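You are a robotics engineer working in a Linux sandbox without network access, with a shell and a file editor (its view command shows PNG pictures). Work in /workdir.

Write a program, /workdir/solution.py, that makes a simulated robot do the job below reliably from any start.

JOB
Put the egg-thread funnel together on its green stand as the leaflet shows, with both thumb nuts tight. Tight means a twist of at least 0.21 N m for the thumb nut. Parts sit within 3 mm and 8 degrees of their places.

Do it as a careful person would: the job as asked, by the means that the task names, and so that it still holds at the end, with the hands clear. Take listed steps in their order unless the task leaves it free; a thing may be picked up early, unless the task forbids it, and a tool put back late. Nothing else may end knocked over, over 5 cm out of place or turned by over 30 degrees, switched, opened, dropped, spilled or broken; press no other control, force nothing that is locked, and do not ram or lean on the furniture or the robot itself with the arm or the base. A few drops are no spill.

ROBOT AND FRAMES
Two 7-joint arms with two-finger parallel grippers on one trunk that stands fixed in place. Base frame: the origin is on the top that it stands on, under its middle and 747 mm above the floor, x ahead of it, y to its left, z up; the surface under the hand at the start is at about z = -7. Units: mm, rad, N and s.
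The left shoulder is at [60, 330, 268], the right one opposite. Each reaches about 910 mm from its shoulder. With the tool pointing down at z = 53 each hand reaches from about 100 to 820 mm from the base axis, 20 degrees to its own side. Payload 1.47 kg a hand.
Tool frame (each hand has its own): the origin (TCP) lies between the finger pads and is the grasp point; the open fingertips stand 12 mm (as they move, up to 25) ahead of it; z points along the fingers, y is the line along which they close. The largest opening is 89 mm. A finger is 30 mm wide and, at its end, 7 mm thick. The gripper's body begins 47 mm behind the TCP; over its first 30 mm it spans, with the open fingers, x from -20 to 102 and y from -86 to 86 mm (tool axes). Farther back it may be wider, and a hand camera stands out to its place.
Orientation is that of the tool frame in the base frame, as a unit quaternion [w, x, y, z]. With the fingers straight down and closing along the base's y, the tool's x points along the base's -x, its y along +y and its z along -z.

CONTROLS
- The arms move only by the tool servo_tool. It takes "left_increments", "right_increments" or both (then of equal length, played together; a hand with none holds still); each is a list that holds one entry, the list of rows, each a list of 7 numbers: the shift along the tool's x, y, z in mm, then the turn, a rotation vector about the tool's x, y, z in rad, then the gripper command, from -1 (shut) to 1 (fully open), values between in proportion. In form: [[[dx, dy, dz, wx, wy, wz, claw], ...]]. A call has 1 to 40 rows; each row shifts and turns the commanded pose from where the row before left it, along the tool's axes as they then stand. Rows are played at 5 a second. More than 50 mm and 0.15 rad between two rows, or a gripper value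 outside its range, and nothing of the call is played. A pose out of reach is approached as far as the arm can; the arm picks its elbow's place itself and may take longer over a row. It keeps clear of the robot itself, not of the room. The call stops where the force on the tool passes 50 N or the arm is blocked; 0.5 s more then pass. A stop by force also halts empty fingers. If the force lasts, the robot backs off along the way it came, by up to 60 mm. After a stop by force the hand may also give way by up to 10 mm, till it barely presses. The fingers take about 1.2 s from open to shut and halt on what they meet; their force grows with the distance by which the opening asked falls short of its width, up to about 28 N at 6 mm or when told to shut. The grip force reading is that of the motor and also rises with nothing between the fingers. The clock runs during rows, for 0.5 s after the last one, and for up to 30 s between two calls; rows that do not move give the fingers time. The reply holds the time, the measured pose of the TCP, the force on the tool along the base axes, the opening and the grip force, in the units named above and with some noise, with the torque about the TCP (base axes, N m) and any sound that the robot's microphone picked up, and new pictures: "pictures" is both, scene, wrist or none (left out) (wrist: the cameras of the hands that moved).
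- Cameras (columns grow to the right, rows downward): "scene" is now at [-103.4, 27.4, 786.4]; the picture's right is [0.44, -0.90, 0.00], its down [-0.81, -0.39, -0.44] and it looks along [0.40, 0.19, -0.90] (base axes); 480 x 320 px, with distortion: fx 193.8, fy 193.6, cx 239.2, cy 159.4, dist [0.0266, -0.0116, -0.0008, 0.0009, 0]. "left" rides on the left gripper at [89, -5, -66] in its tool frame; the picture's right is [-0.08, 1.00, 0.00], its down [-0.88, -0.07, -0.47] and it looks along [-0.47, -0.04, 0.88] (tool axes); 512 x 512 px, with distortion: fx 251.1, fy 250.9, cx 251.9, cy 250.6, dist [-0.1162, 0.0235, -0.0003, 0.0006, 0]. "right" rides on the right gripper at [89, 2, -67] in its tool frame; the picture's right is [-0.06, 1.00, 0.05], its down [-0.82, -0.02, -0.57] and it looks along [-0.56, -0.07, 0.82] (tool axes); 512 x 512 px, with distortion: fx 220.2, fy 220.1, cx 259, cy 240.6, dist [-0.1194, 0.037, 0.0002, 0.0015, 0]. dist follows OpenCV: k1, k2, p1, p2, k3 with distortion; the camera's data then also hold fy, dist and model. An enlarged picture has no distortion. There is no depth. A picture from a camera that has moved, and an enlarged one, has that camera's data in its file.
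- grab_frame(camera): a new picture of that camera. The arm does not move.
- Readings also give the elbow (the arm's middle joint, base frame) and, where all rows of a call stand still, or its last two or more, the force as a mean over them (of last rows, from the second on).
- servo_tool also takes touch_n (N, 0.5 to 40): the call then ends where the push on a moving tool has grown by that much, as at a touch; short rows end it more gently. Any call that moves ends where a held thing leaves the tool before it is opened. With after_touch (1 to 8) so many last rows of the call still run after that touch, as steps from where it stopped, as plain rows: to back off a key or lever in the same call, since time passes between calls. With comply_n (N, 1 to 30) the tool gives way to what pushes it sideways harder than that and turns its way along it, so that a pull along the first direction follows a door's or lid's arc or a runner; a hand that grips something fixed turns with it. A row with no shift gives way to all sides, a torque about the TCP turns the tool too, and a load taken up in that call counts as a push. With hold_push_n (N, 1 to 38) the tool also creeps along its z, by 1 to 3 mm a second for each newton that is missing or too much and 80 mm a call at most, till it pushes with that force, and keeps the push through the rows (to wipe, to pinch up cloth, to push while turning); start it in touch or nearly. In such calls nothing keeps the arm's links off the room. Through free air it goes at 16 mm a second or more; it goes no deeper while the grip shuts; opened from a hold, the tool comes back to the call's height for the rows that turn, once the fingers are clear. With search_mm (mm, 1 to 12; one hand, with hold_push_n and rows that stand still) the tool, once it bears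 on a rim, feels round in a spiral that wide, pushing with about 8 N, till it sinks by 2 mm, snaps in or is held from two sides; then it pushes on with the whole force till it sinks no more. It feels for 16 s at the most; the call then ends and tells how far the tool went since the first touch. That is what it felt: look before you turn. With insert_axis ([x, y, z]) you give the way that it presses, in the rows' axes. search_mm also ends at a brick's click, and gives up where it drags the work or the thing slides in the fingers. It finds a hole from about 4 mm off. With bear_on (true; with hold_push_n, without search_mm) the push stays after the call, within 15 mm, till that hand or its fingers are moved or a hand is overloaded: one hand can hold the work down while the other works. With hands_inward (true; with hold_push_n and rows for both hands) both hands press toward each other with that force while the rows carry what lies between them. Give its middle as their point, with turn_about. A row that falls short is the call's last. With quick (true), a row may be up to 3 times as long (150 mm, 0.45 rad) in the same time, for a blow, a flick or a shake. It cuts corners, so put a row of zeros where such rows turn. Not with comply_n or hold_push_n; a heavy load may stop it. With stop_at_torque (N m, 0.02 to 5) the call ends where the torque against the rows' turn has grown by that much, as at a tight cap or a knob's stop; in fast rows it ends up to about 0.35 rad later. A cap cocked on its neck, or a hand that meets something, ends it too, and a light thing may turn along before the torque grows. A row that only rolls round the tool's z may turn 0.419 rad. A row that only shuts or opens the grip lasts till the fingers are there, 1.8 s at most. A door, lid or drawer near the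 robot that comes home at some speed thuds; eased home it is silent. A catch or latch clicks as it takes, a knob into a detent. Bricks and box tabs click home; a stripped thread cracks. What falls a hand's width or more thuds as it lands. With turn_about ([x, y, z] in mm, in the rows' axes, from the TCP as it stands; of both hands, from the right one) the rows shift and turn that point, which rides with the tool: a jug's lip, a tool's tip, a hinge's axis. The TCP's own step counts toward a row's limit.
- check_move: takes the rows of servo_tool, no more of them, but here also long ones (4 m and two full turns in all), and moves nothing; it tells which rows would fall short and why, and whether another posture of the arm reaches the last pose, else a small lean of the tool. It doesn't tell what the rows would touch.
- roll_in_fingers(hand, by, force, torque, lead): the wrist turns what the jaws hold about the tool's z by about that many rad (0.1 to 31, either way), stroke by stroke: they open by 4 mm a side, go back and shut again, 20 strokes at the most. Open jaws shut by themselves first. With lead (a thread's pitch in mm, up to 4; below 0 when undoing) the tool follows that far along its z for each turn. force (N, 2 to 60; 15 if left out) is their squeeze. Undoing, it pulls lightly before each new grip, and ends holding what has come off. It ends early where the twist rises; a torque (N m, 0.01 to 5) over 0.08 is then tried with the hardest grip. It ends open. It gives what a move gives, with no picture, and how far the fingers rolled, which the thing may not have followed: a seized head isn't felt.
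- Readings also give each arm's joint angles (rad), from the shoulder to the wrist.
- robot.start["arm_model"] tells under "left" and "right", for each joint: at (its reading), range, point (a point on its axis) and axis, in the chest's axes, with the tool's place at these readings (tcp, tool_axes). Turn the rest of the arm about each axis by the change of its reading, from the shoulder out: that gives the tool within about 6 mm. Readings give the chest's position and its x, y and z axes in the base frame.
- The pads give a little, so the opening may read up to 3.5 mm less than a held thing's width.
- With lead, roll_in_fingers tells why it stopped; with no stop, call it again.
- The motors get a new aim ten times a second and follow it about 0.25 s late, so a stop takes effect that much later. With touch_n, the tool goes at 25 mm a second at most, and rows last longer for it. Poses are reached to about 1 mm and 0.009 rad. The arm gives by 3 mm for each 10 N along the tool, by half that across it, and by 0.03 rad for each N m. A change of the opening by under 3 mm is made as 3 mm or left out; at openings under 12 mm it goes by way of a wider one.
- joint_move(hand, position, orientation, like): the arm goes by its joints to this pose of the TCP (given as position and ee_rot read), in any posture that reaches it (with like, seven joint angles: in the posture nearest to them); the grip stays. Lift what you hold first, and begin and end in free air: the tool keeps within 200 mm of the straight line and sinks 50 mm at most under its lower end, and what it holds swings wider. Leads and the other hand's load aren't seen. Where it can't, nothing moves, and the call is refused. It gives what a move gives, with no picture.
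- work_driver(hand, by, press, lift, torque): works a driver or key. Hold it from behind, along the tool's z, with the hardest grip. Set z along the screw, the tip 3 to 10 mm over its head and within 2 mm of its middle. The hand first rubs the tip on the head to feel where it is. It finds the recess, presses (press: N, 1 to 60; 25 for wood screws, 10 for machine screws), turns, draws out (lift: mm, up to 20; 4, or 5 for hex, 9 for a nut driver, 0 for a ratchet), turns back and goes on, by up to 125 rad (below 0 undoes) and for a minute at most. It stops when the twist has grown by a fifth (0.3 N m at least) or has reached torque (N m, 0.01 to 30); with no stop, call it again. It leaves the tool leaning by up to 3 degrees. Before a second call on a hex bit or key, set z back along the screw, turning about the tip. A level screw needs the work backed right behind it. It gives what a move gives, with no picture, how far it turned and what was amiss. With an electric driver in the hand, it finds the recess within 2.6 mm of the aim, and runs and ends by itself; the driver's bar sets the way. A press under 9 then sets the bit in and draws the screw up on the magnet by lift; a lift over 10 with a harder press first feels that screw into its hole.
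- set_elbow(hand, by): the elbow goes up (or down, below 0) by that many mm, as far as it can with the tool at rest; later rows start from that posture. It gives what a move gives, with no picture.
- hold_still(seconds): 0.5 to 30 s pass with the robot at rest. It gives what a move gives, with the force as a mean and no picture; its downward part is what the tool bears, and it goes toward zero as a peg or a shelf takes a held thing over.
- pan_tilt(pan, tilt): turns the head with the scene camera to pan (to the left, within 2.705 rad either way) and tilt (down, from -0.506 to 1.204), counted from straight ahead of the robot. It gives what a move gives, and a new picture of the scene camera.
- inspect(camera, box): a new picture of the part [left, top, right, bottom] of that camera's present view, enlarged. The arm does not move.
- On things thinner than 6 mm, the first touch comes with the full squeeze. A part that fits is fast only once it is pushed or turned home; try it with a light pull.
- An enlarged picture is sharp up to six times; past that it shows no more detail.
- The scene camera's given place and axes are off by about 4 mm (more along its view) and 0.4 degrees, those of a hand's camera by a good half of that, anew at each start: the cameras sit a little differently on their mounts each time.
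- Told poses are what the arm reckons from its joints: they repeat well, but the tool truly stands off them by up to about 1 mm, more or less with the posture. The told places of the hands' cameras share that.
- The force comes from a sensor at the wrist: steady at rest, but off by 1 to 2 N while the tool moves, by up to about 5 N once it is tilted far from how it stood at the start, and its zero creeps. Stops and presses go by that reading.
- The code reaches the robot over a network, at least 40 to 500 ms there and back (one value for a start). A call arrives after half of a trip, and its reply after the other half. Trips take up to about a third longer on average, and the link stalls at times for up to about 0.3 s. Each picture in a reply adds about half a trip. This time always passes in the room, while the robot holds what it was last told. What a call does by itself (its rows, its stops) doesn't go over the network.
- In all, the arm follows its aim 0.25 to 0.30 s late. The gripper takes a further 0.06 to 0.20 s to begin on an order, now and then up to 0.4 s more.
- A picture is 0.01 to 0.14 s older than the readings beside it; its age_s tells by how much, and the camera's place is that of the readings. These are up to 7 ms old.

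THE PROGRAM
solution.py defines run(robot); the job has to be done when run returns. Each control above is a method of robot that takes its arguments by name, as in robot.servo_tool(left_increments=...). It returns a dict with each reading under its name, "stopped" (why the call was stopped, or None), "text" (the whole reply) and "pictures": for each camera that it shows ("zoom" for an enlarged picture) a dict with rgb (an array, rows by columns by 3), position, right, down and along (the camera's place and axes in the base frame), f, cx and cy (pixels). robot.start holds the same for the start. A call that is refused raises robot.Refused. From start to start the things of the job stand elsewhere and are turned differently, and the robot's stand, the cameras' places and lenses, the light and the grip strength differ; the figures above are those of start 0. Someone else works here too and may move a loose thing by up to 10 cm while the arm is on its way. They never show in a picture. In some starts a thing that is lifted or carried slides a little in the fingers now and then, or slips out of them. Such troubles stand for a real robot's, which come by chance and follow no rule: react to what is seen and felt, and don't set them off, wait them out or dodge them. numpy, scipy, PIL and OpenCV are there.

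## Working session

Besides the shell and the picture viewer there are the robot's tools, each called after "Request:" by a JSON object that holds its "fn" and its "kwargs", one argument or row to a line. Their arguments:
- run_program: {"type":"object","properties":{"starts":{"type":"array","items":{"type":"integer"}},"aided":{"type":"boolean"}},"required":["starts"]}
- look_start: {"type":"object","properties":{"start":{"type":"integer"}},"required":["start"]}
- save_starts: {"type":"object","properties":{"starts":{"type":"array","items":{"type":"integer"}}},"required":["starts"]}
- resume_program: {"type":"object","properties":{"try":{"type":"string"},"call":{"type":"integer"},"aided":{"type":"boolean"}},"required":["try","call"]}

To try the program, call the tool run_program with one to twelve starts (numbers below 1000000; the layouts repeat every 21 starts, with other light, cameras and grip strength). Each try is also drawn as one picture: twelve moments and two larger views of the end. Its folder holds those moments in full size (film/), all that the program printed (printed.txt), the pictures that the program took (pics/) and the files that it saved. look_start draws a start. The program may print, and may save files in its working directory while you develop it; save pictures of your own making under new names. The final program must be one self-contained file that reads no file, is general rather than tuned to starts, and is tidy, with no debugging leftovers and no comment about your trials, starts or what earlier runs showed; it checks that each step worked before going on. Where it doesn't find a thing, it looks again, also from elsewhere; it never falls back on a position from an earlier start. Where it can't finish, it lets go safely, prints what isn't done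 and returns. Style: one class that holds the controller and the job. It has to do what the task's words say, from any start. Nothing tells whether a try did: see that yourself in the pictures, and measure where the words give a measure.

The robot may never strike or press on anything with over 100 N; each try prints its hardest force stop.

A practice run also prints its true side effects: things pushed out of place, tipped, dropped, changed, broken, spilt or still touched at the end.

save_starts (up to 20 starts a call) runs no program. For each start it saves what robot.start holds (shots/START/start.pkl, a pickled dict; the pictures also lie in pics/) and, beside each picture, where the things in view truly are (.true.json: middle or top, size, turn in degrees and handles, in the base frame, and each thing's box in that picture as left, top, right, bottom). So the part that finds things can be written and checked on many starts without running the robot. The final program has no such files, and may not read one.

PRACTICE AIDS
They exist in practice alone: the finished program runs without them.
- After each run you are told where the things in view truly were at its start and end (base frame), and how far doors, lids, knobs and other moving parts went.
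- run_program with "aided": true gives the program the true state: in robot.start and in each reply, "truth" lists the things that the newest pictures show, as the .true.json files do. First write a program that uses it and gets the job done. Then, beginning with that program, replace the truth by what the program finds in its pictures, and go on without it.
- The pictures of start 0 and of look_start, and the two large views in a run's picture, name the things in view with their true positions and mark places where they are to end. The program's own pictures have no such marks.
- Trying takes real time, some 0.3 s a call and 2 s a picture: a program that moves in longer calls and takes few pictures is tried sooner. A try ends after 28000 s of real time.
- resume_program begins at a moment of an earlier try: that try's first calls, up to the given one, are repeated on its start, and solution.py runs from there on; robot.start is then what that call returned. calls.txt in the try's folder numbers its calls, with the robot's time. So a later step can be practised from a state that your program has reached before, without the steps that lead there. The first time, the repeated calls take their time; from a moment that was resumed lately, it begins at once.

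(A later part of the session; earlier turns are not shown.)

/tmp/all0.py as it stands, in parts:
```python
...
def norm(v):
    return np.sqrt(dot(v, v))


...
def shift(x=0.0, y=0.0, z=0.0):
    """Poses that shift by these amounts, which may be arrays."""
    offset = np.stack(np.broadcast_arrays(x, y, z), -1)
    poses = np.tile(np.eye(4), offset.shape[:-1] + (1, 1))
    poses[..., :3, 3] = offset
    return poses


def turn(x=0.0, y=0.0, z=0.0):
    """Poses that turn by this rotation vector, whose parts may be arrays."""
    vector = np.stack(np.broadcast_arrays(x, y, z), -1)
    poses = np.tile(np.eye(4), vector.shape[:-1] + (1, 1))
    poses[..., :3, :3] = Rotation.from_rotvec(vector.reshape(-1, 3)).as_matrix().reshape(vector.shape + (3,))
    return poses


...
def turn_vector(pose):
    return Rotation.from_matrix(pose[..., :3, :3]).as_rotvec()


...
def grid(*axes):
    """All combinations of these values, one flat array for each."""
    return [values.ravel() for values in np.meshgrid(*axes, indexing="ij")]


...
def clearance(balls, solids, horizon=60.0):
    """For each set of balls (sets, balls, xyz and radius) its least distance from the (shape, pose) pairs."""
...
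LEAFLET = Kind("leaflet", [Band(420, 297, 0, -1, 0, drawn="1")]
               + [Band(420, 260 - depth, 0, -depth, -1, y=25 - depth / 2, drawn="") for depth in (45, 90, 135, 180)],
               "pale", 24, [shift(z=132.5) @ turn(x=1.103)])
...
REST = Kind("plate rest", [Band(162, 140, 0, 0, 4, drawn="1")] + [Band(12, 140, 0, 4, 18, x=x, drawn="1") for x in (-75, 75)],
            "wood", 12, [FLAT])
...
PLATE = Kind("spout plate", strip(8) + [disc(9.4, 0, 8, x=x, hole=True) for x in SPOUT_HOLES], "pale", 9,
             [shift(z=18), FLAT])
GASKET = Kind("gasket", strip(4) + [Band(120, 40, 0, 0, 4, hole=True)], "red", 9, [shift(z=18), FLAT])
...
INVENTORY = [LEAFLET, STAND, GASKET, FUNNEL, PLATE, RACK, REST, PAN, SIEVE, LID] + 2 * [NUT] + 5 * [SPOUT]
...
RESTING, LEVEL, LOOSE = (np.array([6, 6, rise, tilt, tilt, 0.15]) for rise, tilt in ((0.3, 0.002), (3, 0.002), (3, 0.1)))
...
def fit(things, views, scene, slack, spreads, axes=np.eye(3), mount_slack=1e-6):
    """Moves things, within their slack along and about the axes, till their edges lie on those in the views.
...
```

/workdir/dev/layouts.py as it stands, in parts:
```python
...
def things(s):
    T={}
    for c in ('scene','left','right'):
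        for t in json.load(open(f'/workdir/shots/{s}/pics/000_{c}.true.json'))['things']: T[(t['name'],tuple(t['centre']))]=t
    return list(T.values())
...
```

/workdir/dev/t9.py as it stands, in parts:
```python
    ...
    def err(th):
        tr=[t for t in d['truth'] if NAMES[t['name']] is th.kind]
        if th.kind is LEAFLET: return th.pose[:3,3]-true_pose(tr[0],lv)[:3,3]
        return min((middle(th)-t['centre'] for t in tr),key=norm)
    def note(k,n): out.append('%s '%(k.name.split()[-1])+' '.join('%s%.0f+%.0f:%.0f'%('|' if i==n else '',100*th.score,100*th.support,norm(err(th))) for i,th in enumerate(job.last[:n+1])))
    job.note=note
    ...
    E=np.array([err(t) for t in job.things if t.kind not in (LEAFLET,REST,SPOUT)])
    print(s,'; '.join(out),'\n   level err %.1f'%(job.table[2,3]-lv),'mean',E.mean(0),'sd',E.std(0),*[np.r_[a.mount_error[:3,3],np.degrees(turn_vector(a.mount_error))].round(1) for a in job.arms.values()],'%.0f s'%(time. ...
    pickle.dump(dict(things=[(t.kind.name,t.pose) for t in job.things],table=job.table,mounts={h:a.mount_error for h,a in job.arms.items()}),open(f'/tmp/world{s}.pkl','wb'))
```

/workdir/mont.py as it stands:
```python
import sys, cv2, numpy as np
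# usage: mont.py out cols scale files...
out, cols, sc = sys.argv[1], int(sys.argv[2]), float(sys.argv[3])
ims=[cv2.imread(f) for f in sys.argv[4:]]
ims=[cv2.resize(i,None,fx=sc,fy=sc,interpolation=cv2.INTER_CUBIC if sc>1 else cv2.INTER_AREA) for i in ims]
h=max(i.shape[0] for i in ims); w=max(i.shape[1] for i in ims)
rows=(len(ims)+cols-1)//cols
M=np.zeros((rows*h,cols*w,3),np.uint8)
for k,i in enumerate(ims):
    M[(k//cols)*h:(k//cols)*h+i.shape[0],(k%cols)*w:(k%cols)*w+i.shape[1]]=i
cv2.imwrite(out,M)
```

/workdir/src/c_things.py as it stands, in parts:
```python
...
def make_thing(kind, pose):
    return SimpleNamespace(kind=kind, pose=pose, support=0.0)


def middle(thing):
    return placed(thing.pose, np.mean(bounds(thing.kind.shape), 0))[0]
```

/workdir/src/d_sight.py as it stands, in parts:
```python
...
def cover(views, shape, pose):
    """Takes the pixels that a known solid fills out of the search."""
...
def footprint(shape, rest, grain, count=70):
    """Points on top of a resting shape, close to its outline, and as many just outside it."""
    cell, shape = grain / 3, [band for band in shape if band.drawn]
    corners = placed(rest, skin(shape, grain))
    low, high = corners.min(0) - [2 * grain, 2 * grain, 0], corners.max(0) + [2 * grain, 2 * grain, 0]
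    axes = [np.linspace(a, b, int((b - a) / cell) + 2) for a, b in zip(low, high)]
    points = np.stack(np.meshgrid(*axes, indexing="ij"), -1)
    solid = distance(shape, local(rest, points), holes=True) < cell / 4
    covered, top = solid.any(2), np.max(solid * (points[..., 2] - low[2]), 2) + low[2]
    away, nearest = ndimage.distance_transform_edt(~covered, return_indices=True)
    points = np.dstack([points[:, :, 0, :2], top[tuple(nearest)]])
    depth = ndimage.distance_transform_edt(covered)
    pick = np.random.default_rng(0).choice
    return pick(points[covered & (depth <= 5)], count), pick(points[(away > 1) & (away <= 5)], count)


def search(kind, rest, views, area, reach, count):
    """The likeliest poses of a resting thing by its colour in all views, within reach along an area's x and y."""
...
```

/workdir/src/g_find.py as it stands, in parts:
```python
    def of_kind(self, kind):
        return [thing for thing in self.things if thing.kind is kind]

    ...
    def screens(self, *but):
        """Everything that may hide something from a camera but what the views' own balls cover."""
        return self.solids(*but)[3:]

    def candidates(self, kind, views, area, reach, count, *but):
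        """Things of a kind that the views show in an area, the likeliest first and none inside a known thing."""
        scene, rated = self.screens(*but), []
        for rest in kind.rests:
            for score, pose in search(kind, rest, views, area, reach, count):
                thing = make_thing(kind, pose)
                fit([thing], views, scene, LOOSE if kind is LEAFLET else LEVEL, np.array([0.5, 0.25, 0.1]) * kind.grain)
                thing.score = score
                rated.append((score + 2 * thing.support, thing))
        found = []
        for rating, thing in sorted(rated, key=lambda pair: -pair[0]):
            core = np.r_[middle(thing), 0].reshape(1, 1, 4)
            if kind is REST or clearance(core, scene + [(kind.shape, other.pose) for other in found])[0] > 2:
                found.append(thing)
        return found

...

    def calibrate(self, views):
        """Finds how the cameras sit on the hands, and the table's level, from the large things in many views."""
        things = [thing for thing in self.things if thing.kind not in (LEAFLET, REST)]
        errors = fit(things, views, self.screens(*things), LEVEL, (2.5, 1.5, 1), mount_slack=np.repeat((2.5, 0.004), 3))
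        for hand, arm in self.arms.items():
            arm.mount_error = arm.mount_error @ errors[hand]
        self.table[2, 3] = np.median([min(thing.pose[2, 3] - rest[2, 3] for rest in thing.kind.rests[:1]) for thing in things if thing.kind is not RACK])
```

View /tmp/a.png

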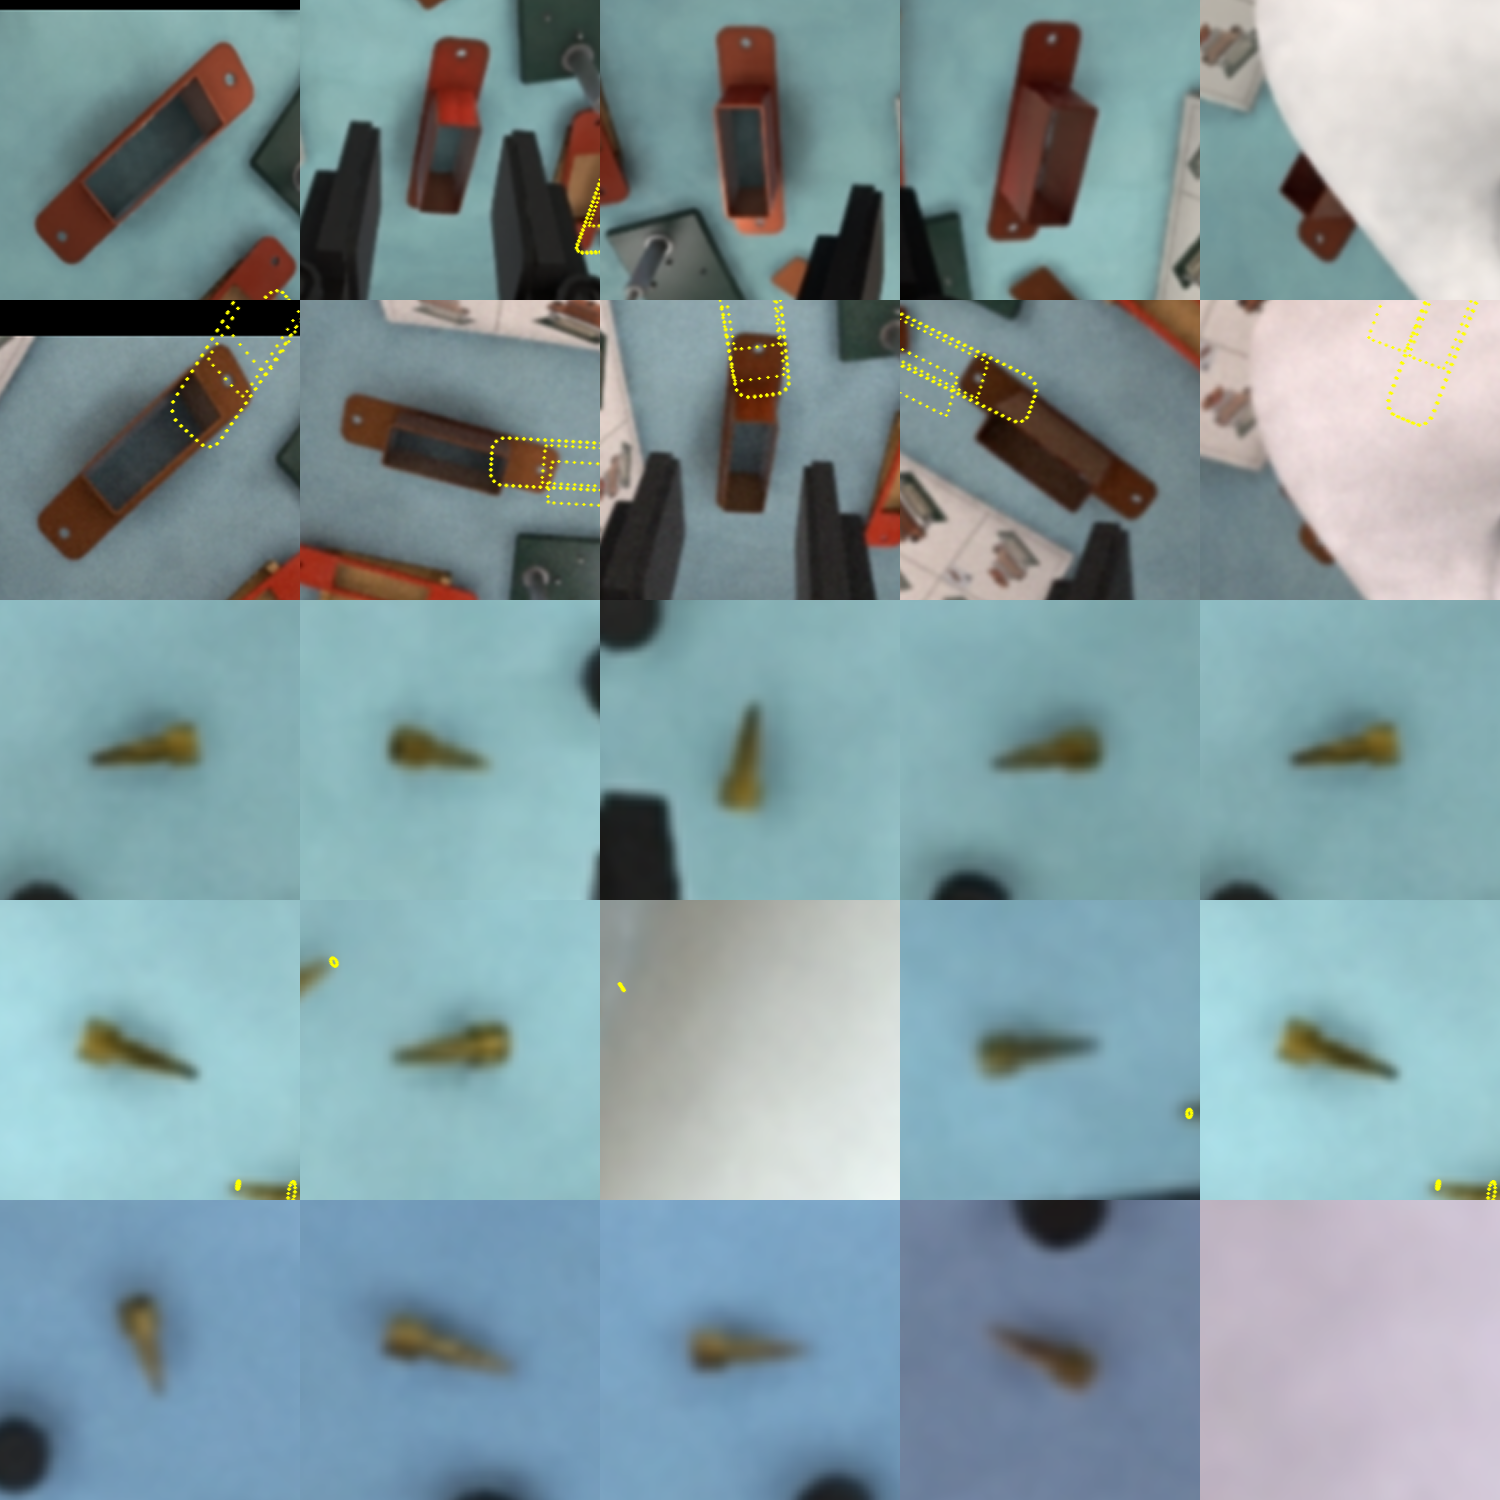

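```bash
cd /workdir && python - <<'EOF'
s=open('src/d_sight.py').read()
s=s.replace('''    away, nearest = ndimage.distance_transform_edt(~covered, return_indices=True)
    points = np.dstack([points[:, :, 0, :2], top[tuple(nearest)]])
    depth = ndimage.distance_transform_edt(covered)
''','''    outline = ndimage.binary_fill_holes(covered)
    nearest = ndimage.distance_transform_edt(~covered, return_indices=True)[1]
    points = np.dstack([points[:, :, 0, :2], top[tuple(nearest)]])
    depth, away = ndimage.distance_transform_edt(outline), ndimage.distance_transform_edt(~outline)
''')
open('src/d_sight.py','w').write(s)
s=open('src/g_find.py').read()
i=s.index('    def candidates'); j=s.index('    def calibrate')
s=s[:i]+'''    def guesses(self, kind, views, area, reach, count):
        """Scores and rough poses for a kind of thing. The plate rest is mostly hidden under what lies on it."""
        if kind is not REST:
            return [guess for rest in kind.rests for guess in search(kind, rest, views, area, reach, count)]
        under = [shift(z=area[2, 3] - thing.pose[2, 3]) @ thing.pose for thing in self.of_kind(PLATE) + self.of_kind(GASKET)]
        return [(0.5, shift(*np.mean(under, 0)[:3, 3] - pose[:3, 3]) @ pose @ turn(z=yaw) @ shift(x))
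                for pose in under for yaw, x in zip(*grid(np.linspace(-0.3, 0.3, 5), (-12, 0, 12)))]

    def candidates(self, kind, views, area, reach, count, *but):
        """Things of a kind that the views show in an area, the likeliest first and none inside a known thing."""
        scene, rated = self.screens(*but), []
        for score, pose in self.guesses(kind, views, area, reach, count):
            thing = make_thing(kind, pose)
            fit([thing], views, scene, LOOSE if kind is LEAFLET else LEVEL, np.array([0.5, 0.25, 0.1]) * kind.grain)
            thing.score = score
            rated.append((score + 2 * thing.support, thing))
        found = []
        for rating, thing in sorted(rated, key=lambda pair: -pair[0]):
            core = np.r_[middle(thing), 0].reshape(1, 1, 4)
            if clearance(core, scene + [(kind.shape, other.pose) for other in found])[0] > 2:
                found.append(thing)
        return found

    def identify(self, kinds, views):
        """Adds to the known things those of these kinds that are missing and that the views show."""
        for kind in kinds:
            missing = sum(entry is kind for entry in INVENTORY) - len(self.of_kind(kind))
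            if missing:
                self.last = self.candidates(kind, views, self.table, (400, 635), 4 * missing)
                self.note(kind, missing)
                for thing in self.last[:missing]:
                    self.things.append(thing)
                    cover(views, kind.shape, thing.pose)

'''+s[j:]
open('src/g_find.py','w').write(s)
s=open('dev/t9.py').read()
s=s.replace("""out.append('%s '%(k.name.split()[-1])+' '.join('%s%.0f+%.0f:%.0f'%('|' if i==n else '',100*th.score,100*th.support,norm(err(th))) for i,th in enumerate(job.last[:n+1])))""",
"""out.append('%s '%(k.name.split()[-1][:4])+' '.join('%s%.0f:%.0f'%('|' if i==n else '',100*th.score+200*th.support,norm(err(th))) for i,th in enumerate(job.last[:n+1]) if i>=n-1 or norm(err(th))>6))""")
s=s.replace("""'\\n   level err %.1f'%(job.table[2,3]-lv),'mean',E.mean(0),'sd',E.std(0),*[np.r_[a.mount_error[:3,3],np.degrees(turn_vector(a.mount_error))].round(1) for a in job.arms.values()],""","""'lv %.1f'%(job.table[2,3]-lv),""")
open('dev/t9.py','w').write(s)
EOF
export OMP_NUM_THREADS=1 OPENBLAS_NUM_THREADS=1; (python dev/t9.py 0 1 2 3 4 5 6 7 8 9 > /tmp/o1 2>&1 & python dev/t9.py 10 11 12 13 14 15 16 17 18 19 > /tmp/o2 2>&1; wait); cat /tmp/o1 /tmp/o2
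```

```text
0 leaf 176:8; stan 178:3 |97:40; gask 143:2 |102:9; funn 150:4 |63:222; plat 159:4 |97:668; rack 195:1 |90:554; pan 176:4 |118:190; siev 166:1 |47:35; lid 193:4 |112:738; rest 184:2 |184:2; nut 210:1 |75:144; spou 139:1 |137:19 lv -0.1 28 s
1 leaf 176:8; stan 189:1 |102:39; gask 216:5 |143:174; funn 164:3 |70:210; plat 203:3 |102:591; rack 215:1 |108:603; pan 179:3 |132:105; siev 200:1 |109:175; lid 219:2 |147:678; rest 175:2 |174:2; nut 229:1 |76:343; spou 144:5 |138:4 lv -0.4 31 s
2 leaf 167:10; stan 194:4 |113:43; gask 219:6 |82:78; funn 189:4 |63:209; plat 221:3 |97:481; rack 185:5 |111:624; pan 182:5 |102:252; siev 172:4 |108:176; lid 170:4 |121:556; rest 182:8 |181:7; nut 207:2 |77:471; spou 136:2 |107:20 lv -2.0 27 s
3 leaf 186:12; stan 180:5 |105:42; gask 196:5 |131:185; funn 175:6 |72:534; plat 165:4 |99:383; rack 166:1 |101:606; pan 176:6 |111:235; siev 161:2 |86:517; lid 179:5 |111:477; rest 181:3 |179:3; nut 224:2 |82:711; spou 163:3 |117:21 lv -1.4 30 s
4 leaf 165:5; stan 187:4 |100:39; gask 205:5 |128:229; funn 166:2 |80:278; plat 200:3 |112:18; rack 193:2 |113:567; pan 188:2 |108:211; siev 184:2 |101:159; lid 211:2 |116:581; rest 191:2 |191:2; nut 243:1 |106:665; spou 148:1 |109:21 lv -0.1 26 s
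5 leaf 171:7 |62:276; stan 186:7 |105:38; gask 161:4 |111:195; funn 137:7 |82:252; plat 145:6 |125:10; rack 173:4 |113:590; pan 188:2 |101:233; siev 159:5 |62:50; lid 164:5 |109:568; rest 182:4 |178:5; nut 249:1 |87:154; spou 171:1 |116:22 lv 1.6 29 s
6 leaf 185:7 |75:141; stan 196:1 |104:41; gask 142:2 |127:8; funn 127:4 |73:577; plat 151:2 |88:428; rack 221:1 |81:629; pan 199:4 |119:347; siev 210:1 |105:169; lid 228:2 |65:39; rest 171:2 |166:1; nut 249:2 |75:348; spou 154:2 |112:18 lv -0.8 30 s
7 leaf 206:8 |112:209; stan 187:3 |99:43; gask 208:3 |76:71; funn 167:2 |80:239; plat 198:3 |138:10; rack 193:3 |122:572; pan 175:3 |105:254; siev 167:3 |60:329; lid 179:5 |131:701; rest 211:1 |209:1; nut 252:2 |65:194; spou 165:1 |117:18 lv -0.6 27 s
8 leaf 178:9; stan 204:4 |108:33; gask 182:1 |38:57; funn 182:2 |68:795; plat 223:1 |90:664; rack 175:3 |131:607; pan 169:1 |115:118; siev 175:4 |85:408; lid 202:1 |99:836; rest 188:2 |186:2; nut 229:2 |83:509; spou 156:2 |99:170 lv 2.0 28 s
9 leaf 163:13; stan 118:5 |63:44; gask 168:2 |126:10; funn 134:5 |66:490; plat 145:3 |104:18; rack 211:2 |88:584; pan 194:2 |107:331; siev 178:2 |107:188; lid 162:2 |114:389; rest 186:6 |182:6; nut 239:1 |81:733; spou 151:1 |109:22 lv 0.0 28 s
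10 leaf 186:11 |108:212; stan 187:3 |98:39; gask 223:2 |59:157; funn 180:2 |67:450; plat 199:2 |89:823; rack 209:1 |103:531; pan 198:2 |105:169; siev 186:2; lid 202:2 |111:41; rest 197:1 |191:1; nut 231:1 |96:488; spou 149:3 |119:19 lv -0.5 33 s
11 leaf 178:5; stan 164:2 |94:38; gask 185:4 |95:14; funn 140:2 |67:472; plat 165:3 |104:604; rack 174:1 |100:553; pan 187:3 |120:186; siev 182:2 |47:40; lid 195:2 |119:585; rest 178:2 |176:2; nut 220:1 |83:74; spou 132:1 |106:20 lv -0.0 27 s
12 leaf 181:10; stan 171:3 |96:39; gask 185:5 |119:178; funn 147:6 |64:195; plat 174:5 |84:891; rack 186:8 |86:583; pan 170:5 |118:246; siev 178:5 |112:299; lid 177:6 |97:571; rest 198:4 |197:4; nut 240:1 |76:530; spou 176:2 |120:21 lv -0.7 30 s
13 leaf 175:17 |104:201; stan 153:7 |90:41; gask 169:7 |160:15; funn 153:7 |70:497; plat 167:6 |138:17; rack 164:3 |99:539; pan 189:4 |119:243; siev 187:3 |93:354; lid 180:3 |118:561; rest 208:3 |206:3; nut 200:2 |82:167; spou 175:1 |120:23 lv -0.0 30 s
14 leaf 168:12 |58:664; stan 137:2 |77:37; gask 160:3 |124:12; funn 135:4 |61:518; plat 167:3 |113:15; rack 163:1 |122:589; pan 169:2 |105:315; siev 178:3; lid 190:6 |110:587; rest 198:1 |197:1; nut 212:1 |67:174; spou 132:3 |120:21 lv -1.0 27 s
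15 leaf 175:7; stan 171:6 |98:45; gask 176:7 |150:12; funn 162:8 |73:686; plat 163:8 |96:618; rack 178:4 |100:630; pan 174:4 |107:140; siev 153:3 |57:117; lid 168:4 |118:400; rest 177:3 |176:3; nut 239:1 |97:834; spou 161:1 |116:18 lv -1.1 29 s
16 leaf 229:6; stan 176:5 |99:40; gask 169:5 |86:19; funn 156:4 |43:90; plat 167:5 |88:678; rack 206:4 |89:582; pan 189:2 |104:173; siev 182:5 |44:102; lid 177:3 |77:802; rest 169:2 |159:3; nut 226:2 |78:270; spou 151:1 |111:23 lv 1.1 25 s
17 leaf 175:16 |49:918; stan 181:2 |97:42; gask 193:2 |83:15; funn 169:2 |55:298; plat 179:3 |104:656; rack 202:3 |100:580; pan 193:3 |106:165; siev 169:2 |102:113; lid 180:3 |96:381; rest 176:2 |175:2; nut 216:2 |99:532; spou 148:3 |85:24 lv -0.5 27 s
18 leaf 191:3 |80:244; stan 144:1 |80:39; gask 169:2 |82:32; funn 131:1 |60:152; plat 174:3 |90:720; rack 194:5 |123:571; pan 170:6 |66:66; siev 154:9 |63:238; lid 161:4 |107:421; rest 175:11 |174:10; nut 205:2 |85:134; spou 145:1 |109:22 lv -1.4 27 s
19 leaf 178:14 |131:203; stan 191:4 |104:39; gask 195:3 |72:20; funn 178:3 |59:316; plat 203:4 |119:7; rack 169:6 |108:585; pan 188:2 |116:161; siev 171:5 |66:931; lid 205:2 |110:333; rest 182:1 |180:1; nut 230:1 |90:522; spou 166:1 |111:22 lv 0.1 25 s
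```

```bash
cd /workdir && mkdir -p dev/worlds && cp /tmp/world*.pkl dev/worlds/ && cd runs/010_start1/pics && python ../../../mont.py /tmp/a.png 4 0.8 040_right.png 062_left.png 085_right.png 086_zoom.png 106_left.png 126_left.png 147_right.png 148_zoom.png 174_right.png 192_right.png 112_left.png 197_right.png; grep -A14 "===== gasket" ../printed.txt | cut -c1-200
```

```text
===== gasket
jm left [317.7 418.9 203.5] [-0.32 -0.69 -0.01  2.7  -0.01  1.13 -1.75] dq [-0.01  0.    0.01 -0.    0.01  0.   -0.01] dp [ 0.6 -0.1 -0. ] None sim 4.1 real 2.3
grip left 0.6 71.6 0.0 [0.0, 0.0, 0.2] 110.6
move left [317.7 418.9  48.5] err [-0.3 -0.8 -0.4] [-0.02  0.32  0.04] None F [-0.2, 0.1, 0.4] [0.0, -0.01, 0.0] w 71.6 t 112.0
move left [317.7 418.9  33.5] err [ 0.4 -0.7 -0.2] [0.08 0.09 0.04] None F [-0.3, 0.2, 0.2] [-0.03, -0.02, 0.0] w 71.6 t 113.2
grip left -1 39.6 23.5 [-0.1, -0.2, 1.0] 115.2
move left [317.7 418.9  63.5] err [-0.4 -0.5  0.2] [0.08 0.09 0.04] None F [0.0, 0.2, -0.5] [-0.02, 0.03, 0.01] w 39.6 t 116.3
move left [317.7 418.9 263.5] err [ 0.  -0.1 -0.6] [-0.01  0.16  0.04] None F [-0.3, 0.0, -0.4] [0.01, -0.03, 0.01] w 39.6 t 117.9
weight [-0.41, -0.03, -0.41] [0.01, -0.04, 0.0]
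jm left [265.86 102.02 228.5 ] [ 0.82 -0.57  0.02  2.56  0.01  1.15 -0.88] dq [-0.01  0.    0.01 -0.    0.01  0.   -0.01] dp [ 0.44 -0.32  0.1 ] None sim 2.2 real 2.7
move left [265.86 102.02 143.5 ] err [ 0.24 -0.02 -0.1 ] [0.17 0.15 0.19] None F [-0.3, 0.0, -0.4] [0.0, -0.02, 0.01] w 39.6 t 122.4
zoom [0, 0, 512, 512] 0.78 times; it has an f, cx and cy of its own
move left [265.86 102.02 116.5 ] err [ 0.54 -0.72 17.9 ] [0.01 0.16 0.19] stopped in row 5 (left hand): the force on the tool changed by as much as was asked; the c F [-0.1, 0.1, -0.1] [-0.03, 0.0, 0.
grip left 0.6 71.6 0.0 [-0.2, 0.0, 0.2] 125.7
move left [266.4 101.3 234.4] err [-1.2  0.9 -0.8] [0. 0. 0.] None F [-0.3, 0.2, -0.1] [0.0, -0.02, 0.01] w 71.2 t 126.9
```

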